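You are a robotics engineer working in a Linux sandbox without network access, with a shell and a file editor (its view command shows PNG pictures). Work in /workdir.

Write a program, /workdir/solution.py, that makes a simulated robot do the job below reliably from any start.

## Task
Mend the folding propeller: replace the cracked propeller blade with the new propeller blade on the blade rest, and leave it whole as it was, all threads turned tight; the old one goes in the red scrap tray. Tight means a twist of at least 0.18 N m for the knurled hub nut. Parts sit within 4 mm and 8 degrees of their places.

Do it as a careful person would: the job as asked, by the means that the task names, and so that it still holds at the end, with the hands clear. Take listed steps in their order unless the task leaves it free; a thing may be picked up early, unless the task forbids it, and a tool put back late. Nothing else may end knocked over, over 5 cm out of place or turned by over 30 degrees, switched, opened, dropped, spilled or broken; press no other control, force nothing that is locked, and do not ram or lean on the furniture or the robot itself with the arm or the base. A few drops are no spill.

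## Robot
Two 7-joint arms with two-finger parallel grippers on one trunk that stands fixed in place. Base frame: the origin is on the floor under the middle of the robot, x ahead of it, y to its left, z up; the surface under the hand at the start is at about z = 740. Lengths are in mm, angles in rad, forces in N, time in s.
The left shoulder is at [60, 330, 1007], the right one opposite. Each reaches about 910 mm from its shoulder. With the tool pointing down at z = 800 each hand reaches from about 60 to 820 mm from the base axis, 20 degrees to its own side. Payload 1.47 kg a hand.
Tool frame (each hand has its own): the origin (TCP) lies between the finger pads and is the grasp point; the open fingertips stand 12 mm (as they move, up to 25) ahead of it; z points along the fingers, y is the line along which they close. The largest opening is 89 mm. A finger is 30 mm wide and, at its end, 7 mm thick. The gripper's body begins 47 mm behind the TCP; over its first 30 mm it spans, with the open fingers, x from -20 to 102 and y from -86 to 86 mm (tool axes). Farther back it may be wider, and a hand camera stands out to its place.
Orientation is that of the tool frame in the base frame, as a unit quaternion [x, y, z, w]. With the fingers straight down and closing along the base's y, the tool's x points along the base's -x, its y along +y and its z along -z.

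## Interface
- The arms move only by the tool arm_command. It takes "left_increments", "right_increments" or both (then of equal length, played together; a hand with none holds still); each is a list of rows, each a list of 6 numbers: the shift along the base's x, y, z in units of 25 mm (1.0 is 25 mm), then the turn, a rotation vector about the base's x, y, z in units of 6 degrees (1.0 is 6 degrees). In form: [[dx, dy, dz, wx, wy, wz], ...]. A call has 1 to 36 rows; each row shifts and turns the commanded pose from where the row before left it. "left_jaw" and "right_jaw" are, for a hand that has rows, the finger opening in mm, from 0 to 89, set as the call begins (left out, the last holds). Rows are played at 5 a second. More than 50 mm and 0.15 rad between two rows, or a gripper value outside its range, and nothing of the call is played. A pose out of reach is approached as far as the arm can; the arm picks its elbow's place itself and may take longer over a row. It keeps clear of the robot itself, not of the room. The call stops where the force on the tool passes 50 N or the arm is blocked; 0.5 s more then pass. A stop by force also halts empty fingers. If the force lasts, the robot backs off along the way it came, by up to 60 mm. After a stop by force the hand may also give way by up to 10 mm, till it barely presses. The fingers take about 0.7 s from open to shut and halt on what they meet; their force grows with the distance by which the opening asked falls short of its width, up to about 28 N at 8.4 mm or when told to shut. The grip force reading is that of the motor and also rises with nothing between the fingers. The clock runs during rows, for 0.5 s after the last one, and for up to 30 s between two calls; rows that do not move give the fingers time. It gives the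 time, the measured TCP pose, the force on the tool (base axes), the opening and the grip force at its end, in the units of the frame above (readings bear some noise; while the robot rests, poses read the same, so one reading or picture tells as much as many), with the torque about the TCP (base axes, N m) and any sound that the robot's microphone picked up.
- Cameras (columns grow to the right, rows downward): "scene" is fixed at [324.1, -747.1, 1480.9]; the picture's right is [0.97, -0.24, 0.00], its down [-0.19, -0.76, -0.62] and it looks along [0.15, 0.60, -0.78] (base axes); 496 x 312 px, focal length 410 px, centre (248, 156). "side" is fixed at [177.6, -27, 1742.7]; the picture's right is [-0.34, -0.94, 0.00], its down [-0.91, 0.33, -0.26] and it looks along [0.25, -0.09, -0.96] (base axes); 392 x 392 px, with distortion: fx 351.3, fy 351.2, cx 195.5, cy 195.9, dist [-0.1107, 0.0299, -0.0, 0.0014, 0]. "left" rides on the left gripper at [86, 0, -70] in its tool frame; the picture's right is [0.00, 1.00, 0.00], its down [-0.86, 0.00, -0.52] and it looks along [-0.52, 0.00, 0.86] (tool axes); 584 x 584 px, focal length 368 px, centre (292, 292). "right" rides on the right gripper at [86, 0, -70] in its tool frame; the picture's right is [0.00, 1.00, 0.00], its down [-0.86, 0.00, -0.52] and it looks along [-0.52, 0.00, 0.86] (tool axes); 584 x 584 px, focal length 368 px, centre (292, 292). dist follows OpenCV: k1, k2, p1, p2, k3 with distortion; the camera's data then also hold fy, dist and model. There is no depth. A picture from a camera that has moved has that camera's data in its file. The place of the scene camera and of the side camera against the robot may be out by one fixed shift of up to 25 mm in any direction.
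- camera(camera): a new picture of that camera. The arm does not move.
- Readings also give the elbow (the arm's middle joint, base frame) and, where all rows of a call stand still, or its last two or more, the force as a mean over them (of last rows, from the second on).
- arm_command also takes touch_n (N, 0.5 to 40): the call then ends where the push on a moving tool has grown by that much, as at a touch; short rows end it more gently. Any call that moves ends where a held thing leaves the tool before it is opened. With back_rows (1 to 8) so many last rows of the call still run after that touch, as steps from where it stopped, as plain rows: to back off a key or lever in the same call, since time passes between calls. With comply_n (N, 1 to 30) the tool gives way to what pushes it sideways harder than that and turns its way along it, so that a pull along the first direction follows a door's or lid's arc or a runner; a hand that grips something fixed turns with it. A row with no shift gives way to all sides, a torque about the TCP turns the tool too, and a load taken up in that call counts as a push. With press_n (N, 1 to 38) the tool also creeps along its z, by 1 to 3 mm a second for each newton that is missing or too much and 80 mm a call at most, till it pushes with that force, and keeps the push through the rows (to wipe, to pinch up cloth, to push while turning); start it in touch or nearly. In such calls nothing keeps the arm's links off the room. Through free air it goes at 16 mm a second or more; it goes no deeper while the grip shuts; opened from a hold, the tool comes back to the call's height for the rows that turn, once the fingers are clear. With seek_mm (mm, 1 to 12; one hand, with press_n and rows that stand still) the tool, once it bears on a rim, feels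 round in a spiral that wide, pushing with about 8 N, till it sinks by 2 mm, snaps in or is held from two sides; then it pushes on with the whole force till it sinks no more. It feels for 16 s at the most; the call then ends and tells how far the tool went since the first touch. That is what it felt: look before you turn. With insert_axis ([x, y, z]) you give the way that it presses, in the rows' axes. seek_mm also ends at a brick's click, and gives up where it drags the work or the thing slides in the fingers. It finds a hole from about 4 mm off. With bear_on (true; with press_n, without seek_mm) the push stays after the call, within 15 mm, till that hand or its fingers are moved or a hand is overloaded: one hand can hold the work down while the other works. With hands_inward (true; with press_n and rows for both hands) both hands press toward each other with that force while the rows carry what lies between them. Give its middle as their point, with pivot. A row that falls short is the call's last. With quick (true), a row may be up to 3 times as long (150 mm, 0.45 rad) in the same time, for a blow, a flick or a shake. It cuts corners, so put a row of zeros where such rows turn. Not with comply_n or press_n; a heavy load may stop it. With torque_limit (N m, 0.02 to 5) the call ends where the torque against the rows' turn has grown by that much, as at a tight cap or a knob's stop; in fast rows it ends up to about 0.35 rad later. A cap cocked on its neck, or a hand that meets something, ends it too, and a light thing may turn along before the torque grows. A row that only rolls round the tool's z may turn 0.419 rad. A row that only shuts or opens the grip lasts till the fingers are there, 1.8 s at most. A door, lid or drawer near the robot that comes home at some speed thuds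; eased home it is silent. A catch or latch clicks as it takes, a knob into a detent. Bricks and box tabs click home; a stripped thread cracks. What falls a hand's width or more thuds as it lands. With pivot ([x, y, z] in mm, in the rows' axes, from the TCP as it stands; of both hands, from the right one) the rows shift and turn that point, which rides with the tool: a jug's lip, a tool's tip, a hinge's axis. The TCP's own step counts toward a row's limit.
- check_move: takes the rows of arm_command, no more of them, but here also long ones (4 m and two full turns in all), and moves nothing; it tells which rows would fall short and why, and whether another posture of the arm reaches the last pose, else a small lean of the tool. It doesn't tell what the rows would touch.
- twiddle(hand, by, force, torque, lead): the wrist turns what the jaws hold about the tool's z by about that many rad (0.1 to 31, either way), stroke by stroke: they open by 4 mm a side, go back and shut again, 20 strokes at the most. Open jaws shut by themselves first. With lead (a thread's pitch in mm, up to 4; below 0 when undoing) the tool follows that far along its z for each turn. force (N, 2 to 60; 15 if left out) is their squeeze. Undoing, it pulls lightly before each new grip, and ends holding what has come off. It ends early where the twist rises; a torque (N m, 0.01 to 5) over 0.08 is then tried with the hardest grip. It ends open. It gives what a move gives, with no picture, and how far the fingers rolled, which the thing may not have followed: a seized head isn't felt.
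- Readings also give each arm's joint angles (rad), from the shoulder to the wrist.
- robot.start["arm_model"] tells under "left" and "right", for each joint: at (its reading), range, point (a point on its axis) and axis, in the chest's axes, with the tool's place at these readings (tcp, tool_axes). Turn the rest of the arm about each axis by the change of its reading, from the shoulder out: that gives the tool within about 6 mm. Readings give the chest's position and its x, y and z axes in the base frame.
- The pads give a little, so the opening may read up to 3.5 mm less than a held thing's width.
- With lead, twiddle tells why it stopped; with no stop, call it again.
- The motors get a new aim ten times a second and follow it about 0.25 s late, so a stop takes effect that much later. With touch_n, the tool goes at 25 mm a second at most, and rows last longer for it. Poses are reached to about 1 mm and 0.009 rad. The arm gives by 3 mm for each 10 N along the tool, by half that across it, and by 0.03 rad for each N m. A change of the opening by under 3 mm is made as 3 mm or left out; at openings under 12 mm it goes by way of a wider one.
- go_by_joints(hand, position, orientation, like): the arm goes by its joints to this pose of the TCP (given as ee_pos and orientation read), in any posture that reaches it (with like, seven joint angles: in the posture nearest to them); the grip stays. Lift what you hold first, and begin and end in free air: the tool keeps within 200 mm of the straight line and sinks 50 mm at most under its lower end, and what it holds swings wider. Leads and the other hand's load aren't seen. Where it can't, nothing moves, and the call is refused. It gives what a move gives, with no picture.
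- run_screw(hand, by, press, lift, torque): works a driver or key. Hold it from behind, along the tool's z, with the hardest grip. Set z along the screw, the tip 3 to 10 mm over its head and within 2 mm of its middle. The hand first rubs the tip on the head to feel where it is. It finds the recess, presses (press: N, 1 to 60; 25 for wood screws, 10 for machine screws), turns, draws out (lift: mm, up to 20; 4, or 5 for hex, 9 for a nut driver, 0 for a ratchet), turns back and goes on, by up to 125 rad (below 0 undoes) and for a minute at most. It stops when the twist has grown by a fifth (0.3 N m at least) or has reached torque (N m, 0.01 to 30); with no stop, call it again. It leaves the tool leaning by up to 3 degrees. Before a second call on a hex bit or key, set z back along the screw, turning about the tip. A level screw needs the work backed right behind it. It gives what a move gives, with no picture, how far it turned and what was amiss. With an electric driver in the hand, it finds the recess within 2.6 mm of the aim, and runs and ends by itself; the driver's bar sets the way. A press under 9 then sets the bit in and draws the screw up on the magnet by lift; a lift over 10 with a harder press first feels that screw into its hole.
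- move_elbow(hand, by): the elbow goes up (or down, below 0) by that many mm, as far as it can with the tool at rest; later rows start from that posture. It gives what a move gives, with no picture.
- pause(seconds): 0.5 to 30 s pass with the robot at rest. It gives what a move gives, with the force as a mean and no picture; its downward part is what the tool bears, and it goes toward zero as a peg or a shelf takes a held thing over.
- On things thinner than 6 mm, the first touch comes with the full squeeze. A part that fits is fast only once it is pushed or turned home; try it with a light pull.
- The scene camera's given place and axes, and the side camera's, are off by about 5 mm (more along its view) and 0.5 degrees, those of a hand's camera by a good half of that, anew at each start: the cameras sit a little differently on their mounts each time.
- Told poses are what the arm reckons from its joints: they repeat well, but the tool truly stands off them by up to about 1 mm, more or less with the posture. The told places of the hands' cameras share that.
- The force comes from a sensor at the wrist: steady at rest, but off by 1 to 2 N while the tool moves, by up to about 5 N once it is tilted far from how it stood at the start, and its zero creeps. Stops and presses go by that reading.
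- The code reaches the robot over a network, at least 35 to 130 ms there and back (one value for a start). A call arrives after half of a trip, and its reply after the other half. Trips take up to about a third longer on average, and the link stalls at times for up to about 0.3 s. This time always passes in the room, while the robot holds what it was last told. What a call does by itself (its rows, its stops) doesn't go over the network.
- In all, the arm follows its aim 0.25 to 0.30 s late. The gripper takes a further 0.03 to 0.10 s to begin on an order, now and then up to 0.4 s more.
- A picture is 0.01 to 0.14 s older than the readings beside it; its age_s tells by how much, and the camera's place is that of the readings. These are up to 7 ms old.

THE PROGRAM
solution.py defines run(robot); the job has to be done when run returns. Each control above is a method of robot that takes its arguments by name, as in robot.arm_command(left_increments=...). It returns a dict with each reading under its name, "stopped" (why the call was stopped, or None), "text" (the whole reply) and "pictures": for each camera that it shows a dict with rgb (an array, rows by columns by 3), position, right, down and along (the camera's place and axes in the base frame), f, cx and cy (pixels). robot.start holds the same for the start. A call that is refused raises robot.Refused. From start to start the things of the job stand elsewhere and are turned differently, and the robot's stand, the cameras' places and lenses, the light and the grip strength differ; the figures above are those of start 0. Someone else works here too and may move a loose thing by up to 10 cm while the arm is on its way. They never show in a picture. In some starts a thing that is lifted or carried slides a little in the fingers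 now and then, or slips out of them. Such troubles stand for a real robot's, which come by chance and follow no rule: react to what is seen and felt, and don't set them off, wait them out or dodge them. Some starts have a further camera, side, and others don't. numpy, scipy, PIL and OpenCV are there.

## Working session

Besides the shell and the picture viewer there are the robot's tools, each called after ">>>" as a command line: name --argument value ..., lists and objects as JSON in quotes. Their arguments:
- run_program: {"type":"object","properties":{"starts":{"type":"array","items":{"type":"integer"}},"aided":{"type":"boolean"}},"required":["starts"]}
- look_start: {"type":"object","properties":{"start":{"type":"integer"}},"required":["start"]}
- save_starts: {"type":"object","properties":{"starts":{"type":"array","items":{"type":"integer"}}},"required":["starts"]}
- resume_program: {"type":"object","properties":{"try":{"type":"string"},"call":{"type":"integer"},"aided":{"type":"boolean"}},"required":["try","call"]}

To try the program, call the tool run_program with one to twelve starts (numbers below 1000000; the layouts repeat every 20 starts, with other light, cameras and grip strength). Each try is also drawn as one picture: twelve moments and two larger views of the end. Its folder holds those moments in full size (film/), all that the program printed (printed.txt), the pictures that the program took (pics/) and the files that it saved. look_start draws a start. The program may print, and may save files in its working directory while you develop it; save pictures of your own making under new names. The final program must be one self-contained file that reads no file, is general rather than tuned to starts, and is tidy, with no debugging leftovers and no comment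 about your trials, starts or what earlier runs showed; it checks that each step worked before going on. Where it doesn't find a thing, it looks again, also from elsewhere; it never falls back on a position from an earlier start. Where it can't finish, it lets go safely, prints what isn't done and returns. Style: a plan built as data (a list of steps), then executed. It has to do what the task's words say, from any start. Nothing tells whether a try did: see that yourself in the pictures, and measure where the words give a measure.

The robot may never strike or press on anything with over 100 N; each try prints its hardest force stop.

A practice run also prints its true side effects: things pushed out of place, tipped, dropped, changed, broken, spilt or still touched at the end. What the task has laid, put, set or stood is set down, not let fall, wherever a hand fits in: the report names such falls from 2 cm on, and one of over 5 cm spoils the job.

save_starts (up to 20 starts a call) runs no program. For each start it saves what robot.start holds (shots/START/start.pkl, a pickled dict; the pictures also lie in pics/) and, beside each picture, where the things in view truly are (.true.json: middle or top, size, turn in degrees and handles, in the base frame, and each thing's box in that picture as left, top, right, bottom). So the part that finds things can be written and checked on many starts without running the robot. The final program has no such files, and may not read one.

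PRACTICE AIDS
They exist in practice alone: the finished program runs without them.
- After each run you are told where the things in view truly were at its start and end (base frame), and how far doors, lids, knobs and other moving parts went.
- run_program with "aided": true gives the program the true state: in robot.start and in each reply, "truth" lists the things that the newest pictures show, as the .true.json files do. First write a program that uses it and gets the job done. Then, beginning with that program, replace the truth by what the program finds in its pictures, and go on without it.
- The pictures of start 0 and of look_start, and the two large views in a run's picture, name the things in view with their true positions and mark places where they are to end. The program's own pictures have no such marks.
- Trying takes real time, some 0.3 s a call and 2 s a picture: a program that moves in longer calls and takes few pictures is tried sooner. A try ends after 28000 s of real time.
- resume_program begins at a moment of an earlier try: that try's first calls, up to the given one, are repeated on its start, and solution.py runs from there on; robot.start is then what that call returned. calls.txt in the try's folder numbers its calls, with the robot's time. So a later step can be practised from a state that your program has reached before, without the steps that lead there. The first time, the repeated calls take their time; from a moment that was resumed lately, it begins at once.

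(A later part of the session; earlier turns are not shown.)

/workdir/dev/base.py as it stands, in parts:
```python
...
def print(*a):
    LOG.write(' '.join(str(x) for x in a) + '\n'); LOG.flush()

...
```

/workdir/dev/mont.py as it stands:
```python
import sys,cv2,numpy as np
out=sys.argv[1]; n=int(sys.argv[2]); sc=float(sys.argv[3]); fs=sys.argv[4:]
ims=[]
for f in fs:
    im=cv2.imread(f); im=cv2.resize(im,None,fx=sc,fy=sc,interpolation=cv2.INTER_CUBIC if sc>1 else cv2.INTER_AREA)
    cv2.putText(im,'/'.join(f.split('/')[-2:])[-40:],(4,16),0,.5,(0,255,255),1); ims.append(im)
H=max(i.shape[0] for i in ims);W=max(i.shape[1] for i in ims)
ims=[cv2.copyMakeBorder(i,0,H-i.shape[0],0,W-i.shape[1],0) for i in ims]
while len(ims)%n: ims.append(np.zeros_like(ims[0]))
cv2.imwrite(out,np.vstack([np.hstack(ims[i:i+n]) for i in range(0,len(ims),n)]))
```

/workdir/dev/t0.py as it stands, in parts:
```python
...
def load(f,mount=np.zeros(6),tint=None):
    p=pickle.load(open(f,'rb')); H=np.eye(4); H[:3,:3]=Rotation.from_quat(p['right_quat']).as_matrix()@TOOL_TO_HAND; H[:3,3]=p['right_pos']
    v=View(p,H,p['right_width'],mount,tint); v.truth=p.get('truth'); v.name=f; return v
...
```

```bash
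cd /workdir && ls runs/013_start24 | head -100 | tr '\n' ' '; echo; cut -c1-230 runs/013_start24/log.txt | head -150
```

```text
calls.txt film film.png log.txt pics printed.txt solution.py v_001_ov0.pkl v_001_ov0.png v_002_ov1.pkl v_002_ov1.png v_003_ov2.pkl v_003_ov2.png v_004_cal.pkl v_004_cal.png v_005_cal.pkl v_005_cal.png v_006_cal.pkl v_006_cal.png v_007_cal.pkl v_007_cal.png v_008_cap_hi.pkl v_008_cap_hi.png v_009_cap_lo.pkl v_009_cap_lo.png v_010_cap_at.pkl v_010_cap_at.png v_011_cap_grip.pkl v_011_cap_grip.png v_012_cap_up.pkl v_012_cap_up.png v_013_cap_carry.pkl v_013_cap_carry.png v_014_cap_down.pkl v_014_cap_down.png v_015_cap_left.pkl v_015_cap_left.png v_016_nut_hi.pkl v_016_nut_hi.png v_017_nut_at.pkl v_017_nut_at.png v_018_nut_up.pkl v_018_nut_up.png v_019_nut_carry.pkl v_019_nut_carry.png v_020_nut_down.pkl v_020_nut_down.png v_021_nut_left.pkl v_021_nut_left.png v_022_clamp_hi.pkl v_022_clamp_hi.png v_023_clamp_lo.pkl v_023_clamp_lo.png v_024_clamp_at.pkl v_024_clamp_at.png v_025_clamp_grip.pkl v_025_clamp_grip.png v_026_clamp_up.pkl v_026_clamp_up.png v_027_clamp_carry.pkl v_027_clamp_carry.png v_028_clamp_down.pkl v_028_clamp_down.png v_029_clamp_left.pkl v_029_clamp_left.png v_030_old_hi.pkl v_030_old_hi.png v_031_old_lo.pkl v_031_old_lo.png v_032_old_at.pkl v_032_old_at.png v_033_old_grip.pkl v_033_old_grip.png v_034_old_up.pkl v_034_old_up.png v_035_tray.pkl v_035_tray.png v_036_old_carry.pkl v_036_old_carry.png v_037_old_down.pkl v_037_old_down.png v_038_old_left.pkl v_038_old_left.png v_039_new_hi.pkl v_039_new_hi.png v_040_new_lo.pkl v_040_new_lo.png v_041_new_at.pkl v_041_new_at.png v_042_new_grip.pkl v_042_new_grip.png v_043_new_up.pkl v_043_new_up.png v_044_new_over.pkl v_044_new_over.png v_045_new_near.pkl v_045_new_near.png v_046_new_in.pkl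 v_046_new_in.png v_047_new_done.pkl 
leftpark       t=5.2 p=[199.6, 681.0, 1148.9] ypr=[60.   0.1  0.1] F=[0.1, 0.1, 0.4] T=[0.0, 0.03, 0.01] w=88.9 g=0.0 stop=
[-19.2, 333.1, 1293.8] [-0.363, -0.394, -0.623, 1.817, -0.229, 1.651, -3.061]
joints         t=10.4 p=[429.7, -336.0, 1100.3] ypr=[-89.7   0.1   0.1] F=[-0.2, -0.1, -0.3] T=[0.01, -0.02, -0.02] w=88.9 g=0.1 stop=
[5.0, -342.0, 1299.0] [0.112, -0.365, -0.103, 2.019, -0.035, 1.482, -1.557]
   CHG 1 ov0: propeller blade [291.0, -423.0, 753.0] -61.0 3 inhand [ -87. -140.  347.]
   CHG 1 ov0: good [353.0, -100.0, 804.0] 80.0 0 inhand [236. -76. 297.]
   CHG 1 ov0: blade clamp [334.0, -205.0, 817.0] -100.0 0 inhand [131. -95. 283.]
   CHG 1 ov0: spinner cap [334.0, -205.0, 842.0] -100.0 0 inhand [131. -95. 258.]
   CHG 1 ov0: cracked propeller blade [315.0, -310.0, 804.0] -100.0 0 inhand [  26. -115.  296.]
   CHG 1 ov0: blade rest [293.0, -428.0, 751.0] -61.0 0 inhand [ -92. -138.  349.]
   CHG 1 ov0: leaflet [700.0, -228.0, 873.0] -110.0 0 inhand [106. 271. 228.]
mv             t=13.1 p=[430.4, -29.7, 1100.2] ypr=[-90.5   0.2  -0. ] F=[-0.1, -0.3, 0.2] T=[0.04, -0.02, -0.01] w=88.9 g=0.1 stop=
   CHG 2 ov1: red scrap tray [286.0, 44.0, 755.0] -97.0 0 inhand [  71. -145.  345.]
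mv             t=18.6 p=[430.1, 80.0, 1100.0] ypr=[90.2 -0.6 -0.1] F=[-0.3, 0.0, -0.1] T=[-0.01, -0.04, 0.0] w=88.9 g=0.1 stop=
mv             t=21.4 p=[333.5, -204.1, 929.9] ypr=[80.2  0.2  0.1] F=[-0.1, 0.0, 0.2] T=[0.0, -0.01, -0.01] w=88.9 g=0.1 stop=
mv             t=24.7 p=[334.5, -205.9, 909.1] ypr=[ 1.698e+02  1.000e-01 -1.000e-01] F=[-0.2, -0.1, 0.0] T=[0.02, -0.03, 0.0] w=88.9 g=0.1 stop=
mv             t=28.0 p=[333.7, -205.0, 990.1] ypr=[-100.     0.3    0.2] F=[-0.2, 0.1, -0.5] T=[-0.02, -0.02, -0.01] w=88.9 g=0.0 stop=
mv             t=29.4 p=[334.4, -204.3, 904.6] ypr=[-1.001e+02 -3.000e-01 -1.000e-01] F=[-0.2, -0.1, -0.2] T=[0.0, -0.03, 0.0] w=88.9 g=0.1 stop=
spots [array([ 470, -240]), array([ 490, -150]), array([ 450, -330])]
mv             t=30.8 p=[333.6, -204.6, 915.0] ypr=[-100.1   -0.2    0. ] F=[0.0, -0.4, -0.5] T=[0.06, 0.0, -0.01] w=63.8 g=0.0 stop=
mv             t=31.9 p=[333.7, -205.7, 901.2] ypr=[-99.7   0.5  -0.2] F=[0.0, -0.1, 0.0] T=[0.0, 0.0, -0.01] w=63.8 g=0.1 stop=
mv             t=35.1 p=[334.6, -204.6, 845.7] ypr=[-1.001e+02 -3.000e-01 -1.000e-01] F=[-0.3, -0.2, 0.0] T=[0.02, -0.05, 0.0] w=63.8 g=0.0 stop=
jaw            t=37.2 p=[334.4, -204.5, 845.9] ypr=[-100.1   -0.3   -0.2] F=[-0.3, -0.2, -0.1] T=[0.02, -0.02, 0.0] w=44.1 g=27.5 stop=
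lift           t=39.5 p=[334.3, -204.4, 870.4] ypr=[-1.001e+02 -1.000e-01 -1.000e-01] F=[-0.3, -0.2, -0.8] T=[0.03, -0.04, -0.01] w=44.1 g=27.6 stop=
       heard: pop
up             t=40.6 p=[334.1, -204.4, 914.4] ypr=[-1.001e+02 -1.000e-01 -1.000e-01] F=[0.0, 0.0, -0.6] T=[0.0, -0.01, -0.02] w=44.1 g=27.8 stop=
   CHG 12 cap_up: knurled hub nut [334.0, -205.0, 831.0] -100.0 0 inhand [-0.  0. 83.]
   CHG 12 cap_up: spinner cap [334.0, -205.0, 910.0] -100.0 0 inhand [-1.  0.  4.]
mv             t=42.6 p=[470.5, -240.4, 915.8] ypr=[-1.001e+02 -1.000e-01  3.000e-01] F=[-0.3, -0.1, -0.7] T=[0.01, -0.03, -0.02] w=44.1 g=26.9 stop=
   CHG 13 cap_carry: spinner cap [470.0, -241.0, 912.0] -100.0 1 inhand [-1. -0.  4.]
mv             t=44.9 p=[469.3, -239.5, 779.0] ypr=[-99.7   0.1  -0.3] F=[0.1, -0.2, -0.1] T=[0.02, 0.02, -0.02] w=44.1 g=27.9 stop=
setdown        t=47.1 p=[469.8, -239.0, 767.4] ypr=[-99.7   0.1  -0.3] F=[-0.2, 0.1, 0.0] T=[-0.06, -0.03, 0.0] w=44.1 g=27.9 stop=stopped in row 8 (right hand): the force on the tool changed by as much as was asked; the commanded
   CHG 14 cap_down: spinner cap [469.0, -240.0, 764.0] -100.0 0 inhand [-1. -1.  3.]
jaw            t=48.8 p=[469.8, -239.0, 767.4] ypr=[-99.7   0.1  -0.3] F=[-0.2, 0.3, 0.0] T=[-0.05, -0.02, 0.0] w=63.8 g=0.1 stop=
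by             t=50.2 p=[469.0, -240.2, 823.0] ypr=[-99.7   0.1  -0.3] F=[-0.1, 0.2, -0.5] T=[-0.02, -0.02, 0.0] w=63.8 g=0.2 stop=
up             t=52.2 p=[470.0, -239.2, 914.8] ypr=[-99.7   0.2  -0.3] F=[-0.3, -0.1, -0.5] T=[0.02, -0.04, -0.01] w=63.8 g=0.0 stop=
mv             t=54.0 p=[333.8, -206.1, 914.5] ypr=[-100.1   -0.2    0.3] F=[0.2, 0.3, -0.5] T=[-0.04, 0.04, -0.01] w=44.8 g=0.0 stop=
mv             t=55.1 p=[333.5, -204.3, 914.8] ypr=[-1.001e+02  1.000e-01 -3.000e-01] F=[0.1, 0.0, -0.1] T=[-0.01, 0.01, 0.0] w=44.8 g=0.0 stop=
mv             t=56.9 p=[334.2, -204.8, 851.3] ypr=[-1.001e+02 -1.000e-01  2.000e-01] F=[0.1, 0.2, 0.0] T=[-0.04, 0.02, -0.01] w=44.8 g=0.0 stop=
twiddle        t=121.2 p=[333.8, -206.0, 854.2] ypr=[50.3 -0.2  0.3] F=[-0.1, 0.1, -0.7] T=[-0.01, -0.02, 0.0] w=38.8 g=0.1 stop=
       fingers rolled: -15.184 | strokes: 6
      keys {'stopped': None, 't': 121.2, 'fingers rolled': -15.184, 'strokes': 6}
twiddle        t=193.5 p=[334.0, -205.6, 856.5] ypr=[50.1  0.1  0.3] F=[0.1, -0.3, -0.4] T=[0.04, 0.02, -0.01] w=38.8 g=0.1 stop=
       fingers rolled: -15.708 | strokes: 6
      keys {'stopped': None, 't': 193.5, 'fingers rolled': -15.708, 'strokes': 6}
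twiddle        t=236.5 p=[334.0, -205.5, 863.5] ypr=[50.1  0.4 -0.3] F=[-0.3, -0.1, -0.8] T=[0.01, -0.04, -0.01] w=25.8 g=27.7 stop=it has come off its thread and is still held
       fingers rolled: -9.425 | strokes: 4
      keys {'stopped': 'it has come off its thread and is still held', 't': 236.5, 'fingers rolled': -9.425, 'strokes': 4}
by             t=238.5 p=[334.0, -205.4, 883.5] ypr=[50.1  0.4 -0.3] F=[-0.1, 0.3, -1.3] T=[-0.05, -0.02, -0.01] w=25.8 g=28.2 stop=
up             t=239.7 p=[334.2, -205.6, 915.2] ypr=[50.1  0.4 -0.3] F=[-0.2, 0.1, -0.7] T=[-0.01, -0.04, 0.0] w=25.8 g=27.9 stop=
   CHG 18 nut_up: knurled hub nut [334.0, -205.0, 895.0] 48.0 0 inhand [-0.  1. 20.]
mv             t=244.3 p=[490.1, -150.3, 915.4] ypr=[-99.8   0.2  -0.1] F=[-0.3, 0.6, -0.6] T=[-0.09, -0.04, -0.01] w=25.8 g=28.6 stop=
   CHG 19 nut_carry: knurled hub nut [490.0, -151.0, 895.0] -102.0 1 inhand [-1.  0. 20.]
mv             t=246.6 p=[489.8, -150.5, 778.4] ypr=[-100.3   -0.4   -0. ] F=[-0.2, 0.2, -0.9] T=[-0.04, -0.02, 0.01] w=25.8 g=27.8 stop=
setdown        t=248.7 p=[489.7, -150.3, 768.0] ypr=[-100.2   -0.4   -0. ] F=[0.1, 0.0, -0.8] T=[-0.02, 0.01, -0.01] w=25.8 g=27.8 stop=stopped in row 7 (right hand): the force on the tool changed by as much as was asked; the comm
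   CHG 20 nut_down: knurled hub nut [489.0, -151.0, 748.0] -103.0 1 inhand [-1. -1. 20.]
jaw            t=250.3 p=[489.7, -150.3, 768.0] ypr=[-100.2   -0.4   -0. ] F=[-0.1, 0.1, -0.7] T=[-0.02, -0.01, -0.01] w=44.8 g=0.1 stop=
by             t=251.7 p=[489.6, -150.5, 823.3] ypr=[-1.003e+02 -4.000e-01  1.000e-01] F=[0.1, 0.1, -0.8] T=[-0.03, 0.02, -0.02] w=44.8 g=0.1 stop=
up             t=253.8 p=[490.0, -150.7, 914.8] ypr=[-100.2   -0.4   -0. ] F=[0.0, -0.2, -1.0] T=[0.03, 0.01, -0.01] w=44.8 g=0.0 stop=
mv             t=255.5 p=[333.9, -204.8, 914.3] ypr=[-1.001e+02  2.000e-01  1.000e-01] F=[0.1, -0.1, -0.5] T=[0.0, 0.02, 0.0] w=63.8 g=0.0 stop=
mv             t=256.8 p=[333.6, -205.2, 891.0] ypr=[-99.7   0.1  -0.1] F=[-0.2, 0.2, -0.8] T=[-0.05, -0.04, 0.0] w=63.8 g=0.1 stop=
mv             t=260.1 p=[334.0, -204.8, 835.4] ypr=[-100.    -0.1    0.1] F=[0.1, 0.2, -1.0] T=[-0.02, 0.03, 0.0] w=63.8 g=0.0 stop=
jaw            t=261.9 p=[334.0, -204.7, 835.5] ypr=[-1.003e+02 -1.000e-01  1.000e-01] F=[0.2, 0.3, -0.7] T=[-0.04, 0.02, 0.0] w=44.1 g=27.4 stop=
lift           t=264.2 p=[333.9, -205.3, 859.6] ypr=[-1.003e+02 -1.000e-01  1.000e-01] F=[-0.2, 0.0, -1.5] T=[-0.02, -0.03, -0.01] w=44.1 g=28.2 stop=
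up             t=265.5 p=[333.4, -205.4, 915.2] ypr=[-1.003e+02 -1.000e-01  1.000e-01] F=[-0.2, 0.2, -1.2] T=[-0.02, -0.03, -0.01] w=44.1 g=28.3 stop=
   CHG 26 clamp_up: good [353.0, -101.0, 800.0] 80.0 3 inhand [106.   0. 115.]
   CHG 26 clamp_up: blade clamp [333.0, -206.0, 897.0] -100.0 0 inhand [-1. -0. 18.]
   CHG 26 clamp_up: cracked propeller blade [315.0, -310.0, 800.0] -100.0 3 inhand [-106.    0.  115.]
mv             t=267.5 p=[450.8, -329.8, 915.4] ypr=[-99.8  -0.1   0.2] F=[-0.6, 0.4, -1.6] T=[-0.07, -0.09, -0.01] w=44.1 g=27.5 stop=
   CHG 27 clamp_carry: blade clamp [451.0, -330.0, 897.0] -100.0 0 inhand [-0.  0. 18.]
mv             t=269.8 p=[449.9, -329.0, 777.6] ypr=[-100.     0.1   -0.2] F=[-0.1, 0.0, -1.2] T=[-0.02, -0.05, -0.02] w=44.1 g=27.7 stop=
setdown        t=272.0 p=[450.0, -329.6, 765.6] ypr=[-1.002e+02  1.000e-01 -1.000e-01] F=[-0.3, -0.1, -0.5] T=[-0.06, -0.04, -0.01] w=44.1 g=28.0 stop=stopped in row 8 (right hand): the force on the tool changed by as much as was 
   CHG 28 clamp_down: blade clamp [450.0, -330.0, 747.0] -100.0 1 inhand [-0.  0. 19.]
jaw            t=273.6 p=[450.0, -329.6, 765.6] ypr=[-1.002e+02  1.000e-01 -1.000e-01] F=[-0.2, 0.1, -0.9] T=[-0.02, -0.03, 0.0] w=63.8 g=0.1 stop=
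by             t=275.0 p=[449.8, -329.3, 820.6] ypr=[-100.2    0.2   -0. ] F=[-0.1, 0.1, -0.8] T=[-0.01, -0.01, -0.02] w=63.8 g=0.1 stop=
up             t=277.1 p=[449.5, -329.2, 915.2] ypr=[-1.002e+02  1.000e-01 -1.000e-01] F=[-0.2, 0.2, -0.5] T=[-0.03, -0.04, -0.02] w=63.8 g=0.0 stop=
mv             t=278.9 p=[329.1, -231.4, 915.1] ypr=[-99.8   0.    0.2] F=[0.1, 0.1, -0.6] T=[-0.02, 0.01, -0.02] w=39.9 g=0.1 stop=
mv             t=280.1 p=[329.0, -231.3, 880.2] ypr=[-99.9  -0.3  -0.1] F=[-0.4, 0.2, -0.3] T=[-0.02, -0.05, 0.0] w=39.9 g=0.1 stop=
mv             t=283.4 p=[329.3, -231.4, 824.4] ypr=[-100.     0.4   -0.3] F=[-0.3, 0.1, -0.7] T=[-0.01, -0.04, -0.01] w=39.9 g=0.1 stop=
jaw            t=285.4 p=[329.3, -231.4, 824.5] ypr=[-100.3    0.5   -0.3] F=[0.0, 0.6, -0.6] T=[-0.02, -0.03, 0.0] w=22.0 g=27.4 stop=
lift           t=287.7 p=[329.5, -231.1, 849.1] ypr=[-100.4    0.5   -0.3] F=[0.1, -0.1, -1.2] T=[0.01, 0.02, -0.02] w=22.0 g=28.6 stop=
up             t=289.3 p=[328.9, -231.1, 915.6] ypr=[-100.3    0.4   -0.3] F=[-0.2, 0.1, -1.0] T=[-0.01, -0.02, 0.0] w=22.0 g=28.0 stop=
   CHG 34 old_up: cracked propeller blade [314.0, -310.0, 891.0] -100.0 3 inhand [-80.  -0.  24.]
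mv             t=291.7 p=[285.7, 43.9, 913.8] ypr=[-96.9   0.    0.2] F=[0.0, 0.2, -1.0] T=[-0.03, 0.02, -0.01] w=22.0 g=28.3 stop=
   CHG 35 tray: cracked propeller blade [276.0, -35.0, 890.0] -97.0 3 inhand [-79.  -0.  24.]
mv             t=293.4 p=[282.2, 137.8, 915.3] ypr=[-96.9   0.    0.2] F=[-0.2, 0.3, -1.1] T=[-0.03, -0.02, -0.01] w=22.0 g=28.0 stop=
   CHG 36 old_carry: cracked propeller blade [272.0, 59.0, 891.0] -97.0 3 inhand [-79.  -1.  24.]
mv             t=295.6 p=[282.5, 136.3, 783.6] ypr=[-97.    0.    0.2] F=[0.0, 0.1, -1.0] T=[-0.01, 0.0, -0.01] w=22.0 g=28.7 stop=
setdown        t=298.0 p=[282.6, 136.5, 770.2] ypr=[-96.9  -0.1   0.2] F=[-0.1, 0.1, 0.0] T=[-0.08, -0.02, 0.01] w=22.0 g=27.8 stop=stopped in row 9 (right hand): the force on the tool changed by as much as was asked; the commande
   CHG 37 old_down: cracked propeller blade [273.0, 57.0, 750.0] -97.0 1 inhand [-80.  -0.  20.]
   CHG 37 old_down: top plate [532.0, 495.0, 764.0] -90.0 0 inhand [386. 205.   7.]
jaw            t=299.8 p=[282.6, 136.5, 770.3] ypr=[-96.9  -0.1   0.2] F=[-0.1, 0.3, -0.9] T=[-0.05, -0.02, 0.0] w=33.8 g=0.0 stop=
by             t=301.2 p=[282.9, 136.9, 825.5] ypr=[-96.9  -0.1   0.2] F=[-0.4, 0.7, -1.1] T=[-0.11, -0.05, -0.02] w=33.8 g=0.1 stop=
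   CHG 38 old_left: cracked propeller blade [274.0, 57.0, 748.0] -97.0 6 inhand [-80.   0.  78.]
up             t=303.1 p=[282.4, 136.6, 915.2] ypr=[-96.9  -0.1   0.2] F=[-0.3, 0.3, -0.8] T=[-0.04, -0.04, 0.0] w=33.8 g=0.1 stop=
mv             t=306.8 p=[252.0, -352.4, 914.3] ypr=[-61.2   0.   -0.4] F=[-0.2, 0.0, -0.5] T=[0.0, -0.02, -0.01] w=42.2 g=0.2 stop=
mv             t=308.7 p=[252.3, -352.8, 830.8] ypr=[-61.2  -0.1   0.1] F=[0.0, 0.1, -0.5] T=[-0.02, -0.01, 0.0] w=42.2 g=0.1 stop=
mv             t=312.0 p=[252.3, -352.9, 775.7] ypr=[-60.7   0.    0. ] F=[-0.4, 0.0, -0.6] T=[0.01, -0.07, -0.02] w=42.2 g=0.2 stop=
jaw            t=313.8 p=[252.3, -352.8, 775.7] ypr=[-60.7   0.    0. ] F=[-0.4, 0.0, -0.5] T=[0.01, -0.09, -0.02] w=22.0 g=28.4 stop=
lift           t=316.1 p=[252.2, -352.9, 800.0] ypr=[-60.7   0.    0. ] F=[0.0, 0.5, -1.1] T=[-0.07, 0.01, -0.01] w=22.0 g=27.4 stop=
up             t=318.3 p=[252.5, -353.2, 914.8] ypr=[-60.7   0.    0. ] F=[-0.1, 0.3, -0.7] T=[-0.04, -0.01, -0.02] w=22.0 g=27.8 stop=
   CHG 43 new_up: propeller blade [291.0, -423.0, 892.0] -61.0 3 inhand [-80.  -1.  23.]
mv             t=320.1 p=[329.7, -230.7, 914.6] ypr=[-100.1    0.     0. ] F=[-0.2, 0.0, -0.6] T=[-0.02, -0.03, -0.01] w=22.0 g=28.0 stop=
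   CHG 44 new_over: propeller blade [315.0, -309.0, 892.0] -101.0 3 inhand [-80.  -1.  23.]
mv             t=321.8 p=[329.0, -231.0, 852.9] ypr=[-100.1    0.     0. ] F=[-0.3, 0.1, -0.8] T=[-0.02, -0.04, -0.02] w=22.0 g=27.7 stop=
   CHG 45 new_near: propeller blade [314.0, -310.0, 830.0] -101.0 3 inhand [-80.  -1.  23.]
mv             t=322.9 p=[329.1, -231.0, 853.1] ypr=[-100.1    0.     0. ] F=[-0.3, 0.0, -0.8] T=[-0.01, -0.04, -0.02] w=22.0 g=28.0 stop=
poke           t=327.5 p=[329.5, -231.3, 825.6] ypr=[-100.1    0.     0. ] F=[-0.3, 0.2, -0.2] T=[-0.02, 0.01, -0.01] w=22.0 g=28.2 stop=stopped in row 21 (right hand): the force on the tool changed by as much as was asked; the co
IN new 0 [0. 0. 0.]
   CHG 46 new_in: propeller blade [314.0, -310.0, 803.0] -101.0 3 inhand [-80.  -1.  23.]
jaw            t=329.2 p=[329.5, -231.3, 825.6] ypr=[-100.1    0.     0. ] F=[0.0, 0.2, -0.4] T=[-0.02, 0.0, 0.0] w=36.1 g=0.1 stop=
up             t=330.9 p=[329.2, -231.2, 914.8] ypr=[-100.     0.     0.2] F=[-0.2, 0.3, -1.0] T=[-0.04, -0.03, -0.01] w=36.1 g=0.1 stop=
   CHG 47 new_done: propeller blade [315.0, -310.0, 800.0] -100.0 3 inhand [-80.  -1. 115.]
mv             t=332.8 p=[450.8, -331.0, 915.6] ypr=[-100.     0.1   -0.2] F=[0.0, 0.1, -1.1] T=[-0.01, 0.01, -0.02] w=63.8 g=0.1 stop=
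mv             t=334.7 p=[449.5, -329.4, 820.5] ypr=[-100.    -0.    -0.2] F=[0.1, 0.4, -0.7] T=[-0.07, 0.02, 0.0] w=63.8 g=0.0 stop=
mv             t=337.8 p=[449.6, -330.9, 765.1] ypr=[-100.    -0.2    0.3] F=[-0.4, 0.3, -0.6] T=[-0.06, -0.05, -0.01] w=63.8 g=0.0 stop=
jaw            t=339.6 p=[449.5, -331.0, 765.2] ypr=[-100.    -0.2    0.3] F=[-0.2, 0.3, -0.4] T=[-0.09, -0.04, -0.01] w=44.1 g=27.8 stop=
lift           t=341.9 p=[449.7, -330.8, 789.7] ypr=[-100.    -0.2    0.3] F=[0.2, 0.3, -1.6] T=[-0.06, 0.04, -0.02] w=44.1 g=27.8 stop=
up             t=344.3 p=[449.2, -330.7, 914.7] ypr=[-100.    -0.2    0.3] F=[-0.2, 0.3, -1.9] T=[-0.06, -0.02, -0.01] w=44.1 g=27.8 stop=
   CHG 52 clamp2_up: blade clamp [449.0, -329.0, 896.0] -100.0 0 inhand [ 2. -1. 19.]
mv             t=346.1 p=[334.2, -205.5, 915.3] ypr=[-100.     0.1   -0.2] F=[-0.4, 0.5, -1.6] T=[-0.07, -0.06, -0.01] w=44.1 g=28.2 stop=
   CHG 53 clamp2_over: blade clamp [334.0, -204.0, 897.0] -100.0 1 inhand [ 1. -0. 18.]
mv             t=347.4 p=[334.0, -204.7, 883.8] ypr=[-100.     0.1   -0.1] F=[0.1, 0.1, -1.7] T=[-0.02, 0.01, -0.02] w=44.1 g=28.3 stop=
   CHG 54 clamp2_near: blade clamp [334.0, -203.0, 866.0] -100.0 1 inhand [ 2. -0. 18.]
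mv             t=348.5 p=[334.4, -206.5, 884.0] ypr=[-100.    -0.2    0.3] F=[-0.1, 0.2, -1.7] T=[-0.04, -0.01, -0.02] w=44.1 g=27.6 stop=
poke           t=356.1 p=[334.3, -206.5, 835.4] ypr=[-100.    -0.2    0.3] F=[0.0, 0.6, -0.6] T=[-0.11, 0.03, -0.02] w=44.1 g=28.0 stop=stopped in row 35 (right hand): the force on the tool changed by as much as was asked; the com
IN clamp2 0 [0. 0. 0.]
   CHG 55 clamp2_in: propeller blade [315.0, -310.0, 804.0] -100.0 0 inhand [-105.   -1.   32.]
   CHG 55 clamp2_in: good [353.0, -101.0, 804.0] 80.0 0 inhand [107.  -0.  31.]
   CHG 55 clamp2_in: blade clamp [334.0, -205.0, 817.0] -100.0 0 inhand [ 1. -1. 18.]
jaw            t=357.9 p=[334.3, -206.5, 835.4] ypr=[-100.    -0.2    0.3] F=[0.2, 0.7, -0.9] T=[-0.11, 0.04, -0.01] w=63.8 g=0.2 stop=
up             t=359.7 p=[334.0, -206.7, 915.3] ypr=[-100.    -0.     0.4] F=[0.0, 0.3, -1.0] T=[-0.04, 0.02, -0.01] w=63.8 g=0.1 stop=
mv             t=361.7 p=[489.8, -151.1, 914.9] ypr=[-100.    -0.1   -0.4] F=[-0.2, 0.2, -0.7] T=[-0.03, -0.02, -0.01] w=45.2 g=0.1 stop=
mv             t=363.6 p=[488.0, -151.5, 821.3] ypr=[-100.     0.1    0.2] F=[-0.1, 0.1, -0.8] T=[-0.02, -0.02, -0.02] w=45.2 g=0.1 stop=
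mv             t=366.6 p=[489.5, -150.9, 767.6] ypr=[-100.    -0.    -0.3] F=[0.0, 0.5, -1.0] T=[-0.08, -0.01, 0.0] w=45.2 g=0.0 stop=
jaw            t=368.7 p=[489.4, -150.8, 767.5] ypr=[-100.    -0.    -0.3] F=[0.0, 0.5, -1.1] T=[-0.07, -0.01, 0.0] w=25.8 g=28.3 stop=
lift           t=371.0 p=[489.1, -150.8, 791.7] ypr=[-100.    -0.    -0.3] F=[-0.1, 0.6, -1.3] T=[-0.09, 0.0, -0.02] w=25.8 g=28.2 stop=
up             t=373.4 p=[489.5, -151.9, 915.6] ypr=[-100.    -0.    -0.3] F=[-0.1, 0.3, -1.3] T=[-0.05, 0.0, -0.03] w=25.8 g=27.9 stop=
   CHG 61 nut2_up: knurled hub nut [489.0, -152.0, 896.0] -103.0 0 inhand [-0. -0. 20.]
mv             t=375.2 p=[334.0, -204.2, 914.1] ypr=[-100.     0.     0.3] F=[-0.6, 0.5, -1.2] T=[-0.07, -0.08, -0.01] w=25.8 g=28.3 stop=
   CHG 62 nut2_over: knurled hub nut [334.0, -205.0, 894.0] -103.0 1 inhand [-1.  0. 20.]
mv             t=376.5 p=[334.3, -205.3, 884.1] ypr=[-100.    -0.1   -0.2] F=[-0.5, 0.4, -1.3] T=[-0.07, -0.06, -0.01] w=25.8 g=28.0 stop=
   CHG 63 nut2_near: knurled hub nut [334.0, -205.0, 864.0] -103.0 0 inhand [ 0. -0. 20.]
mv             t=377.6 p=[333.9, -205.3, 884.0] ypr=[-100.    -0.     0.4] F=[0.0, 0.7, -1.3] T=[-0.11, 0.0, -0.01] w=25.8 g=27.7 stop=
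poke           t=382.0 p=[334.1, -204.9, 857.4] ypr=[-100.     0.1    0.4] F=[-0.4, 0.3, -0.6] T=[-0.08, -0.05, -0.02] w=25.8 g=27.8 stop=stopped in row 20 (right hand): the force on the tool changed by as much as was asked; the c
IN nut2 0 [0. 0. 0.]
   CHG 64 nut2_in: knurled hub nut [334.0, -205.0, 837.0] -103.0 0 inhand [-0. -0. 20.]
twiddle        t=445.0 p=[334.3, -205.2, 854.4] ypr=[-0.5  0.3 -0. ] F=[-0.4, 0.4, -1.1] T=[-0.08, -0.06, -0.01] w=38.8 g=0.0 stop=
       fingers rolled: 20.246 | strokes: 7
      keys {'stopped': None, 't': 445.0, 'fingers rolled': 20.246, 'strokes': 7}
```

```bash
cd /workdir && python dev/mont.py /tmp/m.png 4 0.7 runs/013_start24/v_*_ov0.png runs/013_start24/v_*_ov1.png runs/013_start24/v_*_ov2.png runs/013_start24/v_*_cap_hi.png runs/013_start24/v_*_old_up.png runs/013_start24/v_*_tray.png runs/013_start24/v_*_new_hi.png runs/013_start24/v_*_new_near.png runs/013_start24/v_*_clamp2_near.png runs/013_start24/v_*_nut_done.png runs/013_start24/v_*_cap_done.png runs/013_start24/v_*_end.png
```

```text
(no output)
```

View /tmp/m.png

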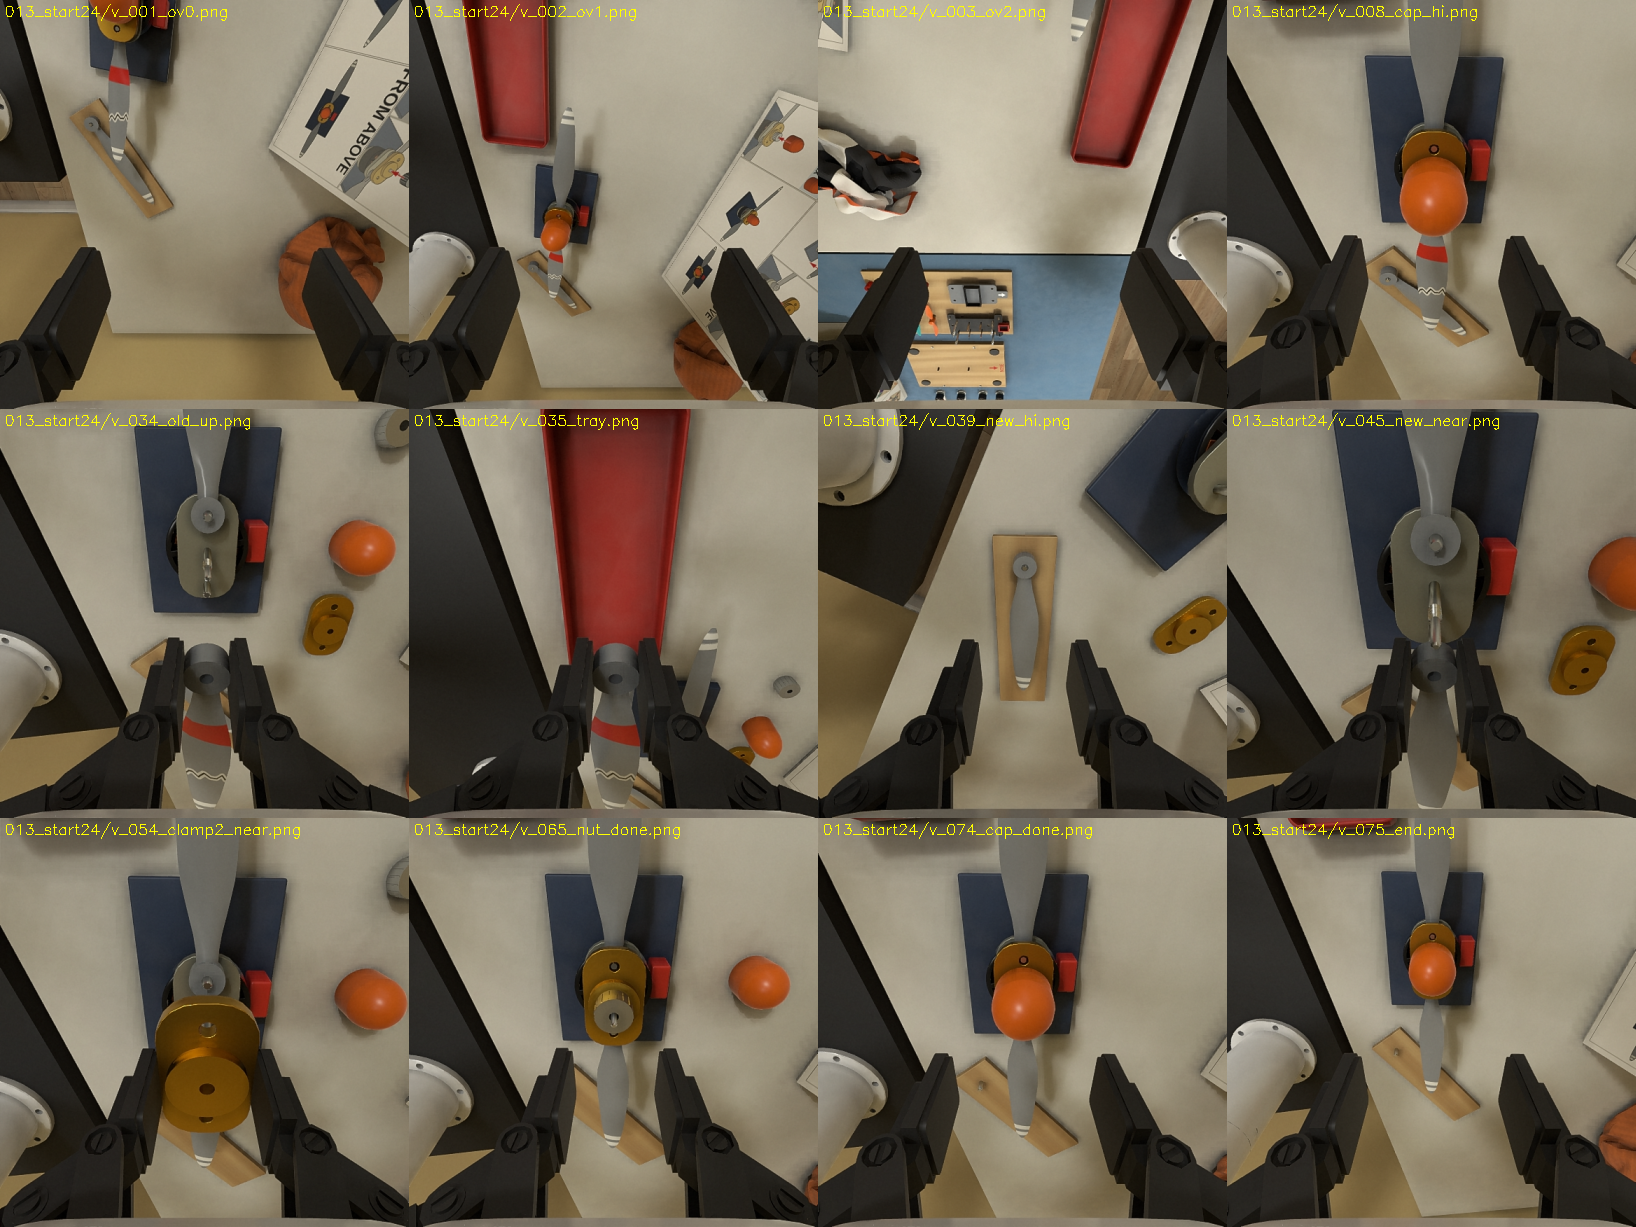

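```bash
cd /workdir && python -c "
import pickle,numpy as np,json
s=pickle.load(open('shots/0/start.pkl','rb'))
m=s['arm_model']['right']
print(json.dumps(m)[:2500])
print([k for k in s])
"; grep -h "heard" runs/01[23]_*/log.txt | sed 's/^ *//' | sort | uniq -c; grep -h "^lift" runs/01[23]_*/log.txt | grep -c stopped; grep -h "^IN" runs/01[23]_*/log.txt | awk '{print $2,$3}' | sort | uniq -c; grep -l LOST runs/01[23]_*/log.txt
```

```text
{"at": [1.34652, -0.66305, -0.73967, 2.06298, -0.42778, 1.59785, -2.43177], "range": [[-3.05433, 3.05433], [-2.02458, 2.05949], [-3.05433, 3.05433], [-0.05236, 3.15905], [-3.05433, 3.05433], [-1.65806, 3.10669], [-3.05433, 3.05433]], "point": [[60.0, -330.0, 0.0], [60.0, -330.0, 0.0], [19.9, -505.8, 230.9], [61.2, -483.9, 254.8], [340.2, -286.4, 335.0], [340.2, -286.4, 335.0], [397.9, -236.7, 238.1]], "axis": [[0.0, 0.0, 1.0], [-0.9749, 0.2224, 0.0], [-0.1369, -0.6001, 0.7881], [-0.6021, 0.6822, 0.4148], [0.7579, 0.6517, 0.0283], [-0.652, 0.7582, 0.0002], [0.0008, 0.0009, -1.0]], "slides": [false, false, false, false, false, false, false], "tcp": [398.1, -236.6, 88.3], "tool_axes": [[-1.0, -0.0004, -0.0008], [-0.0004, 1.0, 0.0009], [0.0008, 0.0009, -1.0]]}
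['stopped', 'text', 't', 'left_ee_pos', 'left_orientation', 'left_contact_force', 'left_torque', 'left_width', 'left_gripper_force', 'left_joint angles', 'left_elbow', 'right_ee_pos', 'right_orientation', 'right_contact_force', 'right_torque', 'right_width', 'right_gripper_force', 'right_joint angles', 'right_elbow', 'chest position', 'chest axes', 'pictures', 'arm_model']
     16 heard: pop
     13 heard: snap
      2 heard: thud
      1 heard: thud, thud
0
      9 cap2 0
      1 cap2 1
      1 cap2 4
      1 cap2 6
      1 cap2 7
     11 clamp2 0
      2 clamp2 5
     13 new 0
      1 new 1
     13 nut2 0
runs/012_start29/log.txt
runs/013_start33/log.txt
runs/013_start34/log.txt
```

```bash
cd /workdir && for d in runs/01[23]_*; do grep -E "CHG [0-9]+ [a-z0-9]+_(up|carry|over|near)" $d/log.txt | python -c "
import sys,re
out=[]
for l in sys.stdin:
    m=re.match(r'\s*CHG \d+ (\w+): (.*?) \[(.*?)\] (\S+) (\S+) inhand \[(.*)\]',l)
    n=m[1].split('_')[0].rstrip('2'); name={'cap':'spinner cap','nut':'knurled hub nut','clamp':'blade clamp','old':'cracked propeller blade','new':'propeller blade'}[n]
    if m[2]!=name: continue
    v=[float(x) for x in m[6].split()]; nom={'cap':4,'nut':20,'clamp':18.5,'old':24,'new':23.5}[n]
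    if abs(v[2]-nom)>2.2 or abs(v[1])>2 or float(m[5])>4: out.append(f'{m[1]} {v} tilt {m[5]}')
if out: print('$d'[-2:],' | '.join(out))
"; done; grep -h "twiddle" runs/01[23]_*/log.txt | sed 's/.*stop=//' | sort | uniq -c; grep -h "^press" runs/01[23]_*/log.txt | cut -c1-150 | head -5
```

```text
21 old_carry [-80.0, 3.0, 24.0] tilt 3 | new_up [-80.0, -8.0, 22.0] tilt 4 | new_over [-80.0, -8.0, 22.0] tilt 4 | new_near [-80.0, -8.0, 22.0] tilt 4 | clamp2_over [1.0, 1.0, 25.0] tilt 3 | clamp2_near [1.0, 1.0, 24.0] tilt 3
26 nut_up [0.0, -0.0, 24.0] tilt 0 | nut_carry [-1.0, 0.0, 24.0] tilt 1 | new_over [-79.0, 4.0, 27.0] tilt 3 | new_near [-80.0, 4.0, 27.0] tilt 3
29 new_up [-80.0, -9.0, 25.0] tilt 21 | new_over [-80.0, -10.0, 25.0] tilt 21 | new_near [-80.0, -9.0, 25.0] tilt 21
25 old_up [-78.0, 2.0, 20.0] tilt 1 | old_carry [-79.0, 2.0, 21.0] tilt 0 | new_up [-80.0, -1.0, 21.0] tilt 1 | new_near [-80.0, -1.0, 21.0] tilt 1
30 old_carry [-80.0, -0.0, 28.0] tilt 6 | new_over [-80.0, -0.0, 21.0] tilt 2 | new_near [-80.0, -0.0, 21.0] tilt 2
33 nut_up [-0.0, -0.0, 23.0] tilt 3 | nut_carry [-0.0, 1.0, 23.0] tilt 1 | new_up [-81.0, 0.0, 19.0] tilt 16 | new_over [-80.0, 1.0, 19.0] tilt 17 | new_near [-81.0, 0.0, 19.0] tilt 16
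34 new_over [-80.0, 0.0, 26.0] tilt 3 | new_near [-80.0, 0.0, 27.0] tilt 3
36 nut_up [0.0, 0.0, 17.0] tilt 1
38 old_carry [-81.0, 1.0, 21.0] tilt 0 | new_over [-80.0, 0.0, 21.0] tilt 2 | new_near [-80.0, 0.0, 21.0] tilt 2
     57 
     16 it has come off its thread and is still held
     13 the twist at the wrist rose to the torque asked for
press          t=578.5 p=[540.0, -175.4, 846.9] ypr=[-70.    0.1   0.1] F=[-0.5, 0.3, 0.2] T=[-0.02, -0.14, -0.01] w=43.9 g=28.2 stop=stopped in row 1
press          t=559.5 p=[342.8, -52.5, 845.5] ypr=[-1.06e+02 -1.00e-01 -1.00e-01] F=[-0.5, -0.3, 1.0] T=[-0.01, -0.08, -0.01] w=44.0 g=27.5 stop=stop
press          t=563.9 p=[597.2, -174.2, 846.7] ypr=[-1.03e+02  1.00e-01  2.00e-01] F=[-0.4, -0.6, 0.2] T=[0.05, -0.03, 0.0] w=44.1 g=27.1 stop=stoppe
press          t=566.4 p=[413.6, -231.0, 846.0] ypr=[-87.    0.   -0.3] F=[-0.6, -0.9, 0.6] T=[-0.21, 0.16, 0.03] w=44.0 g=28.6 stop=stopped in row 9 
press          t=590.4 p=[333.8, -205.9, 845.7] ypr=[-100.3    0.     0.2] F=[-0.7, -0.4, -0.7] T=[-0.05, -0.08, 0.01] w=44.1 g=27.9 stop=stopped in r
```

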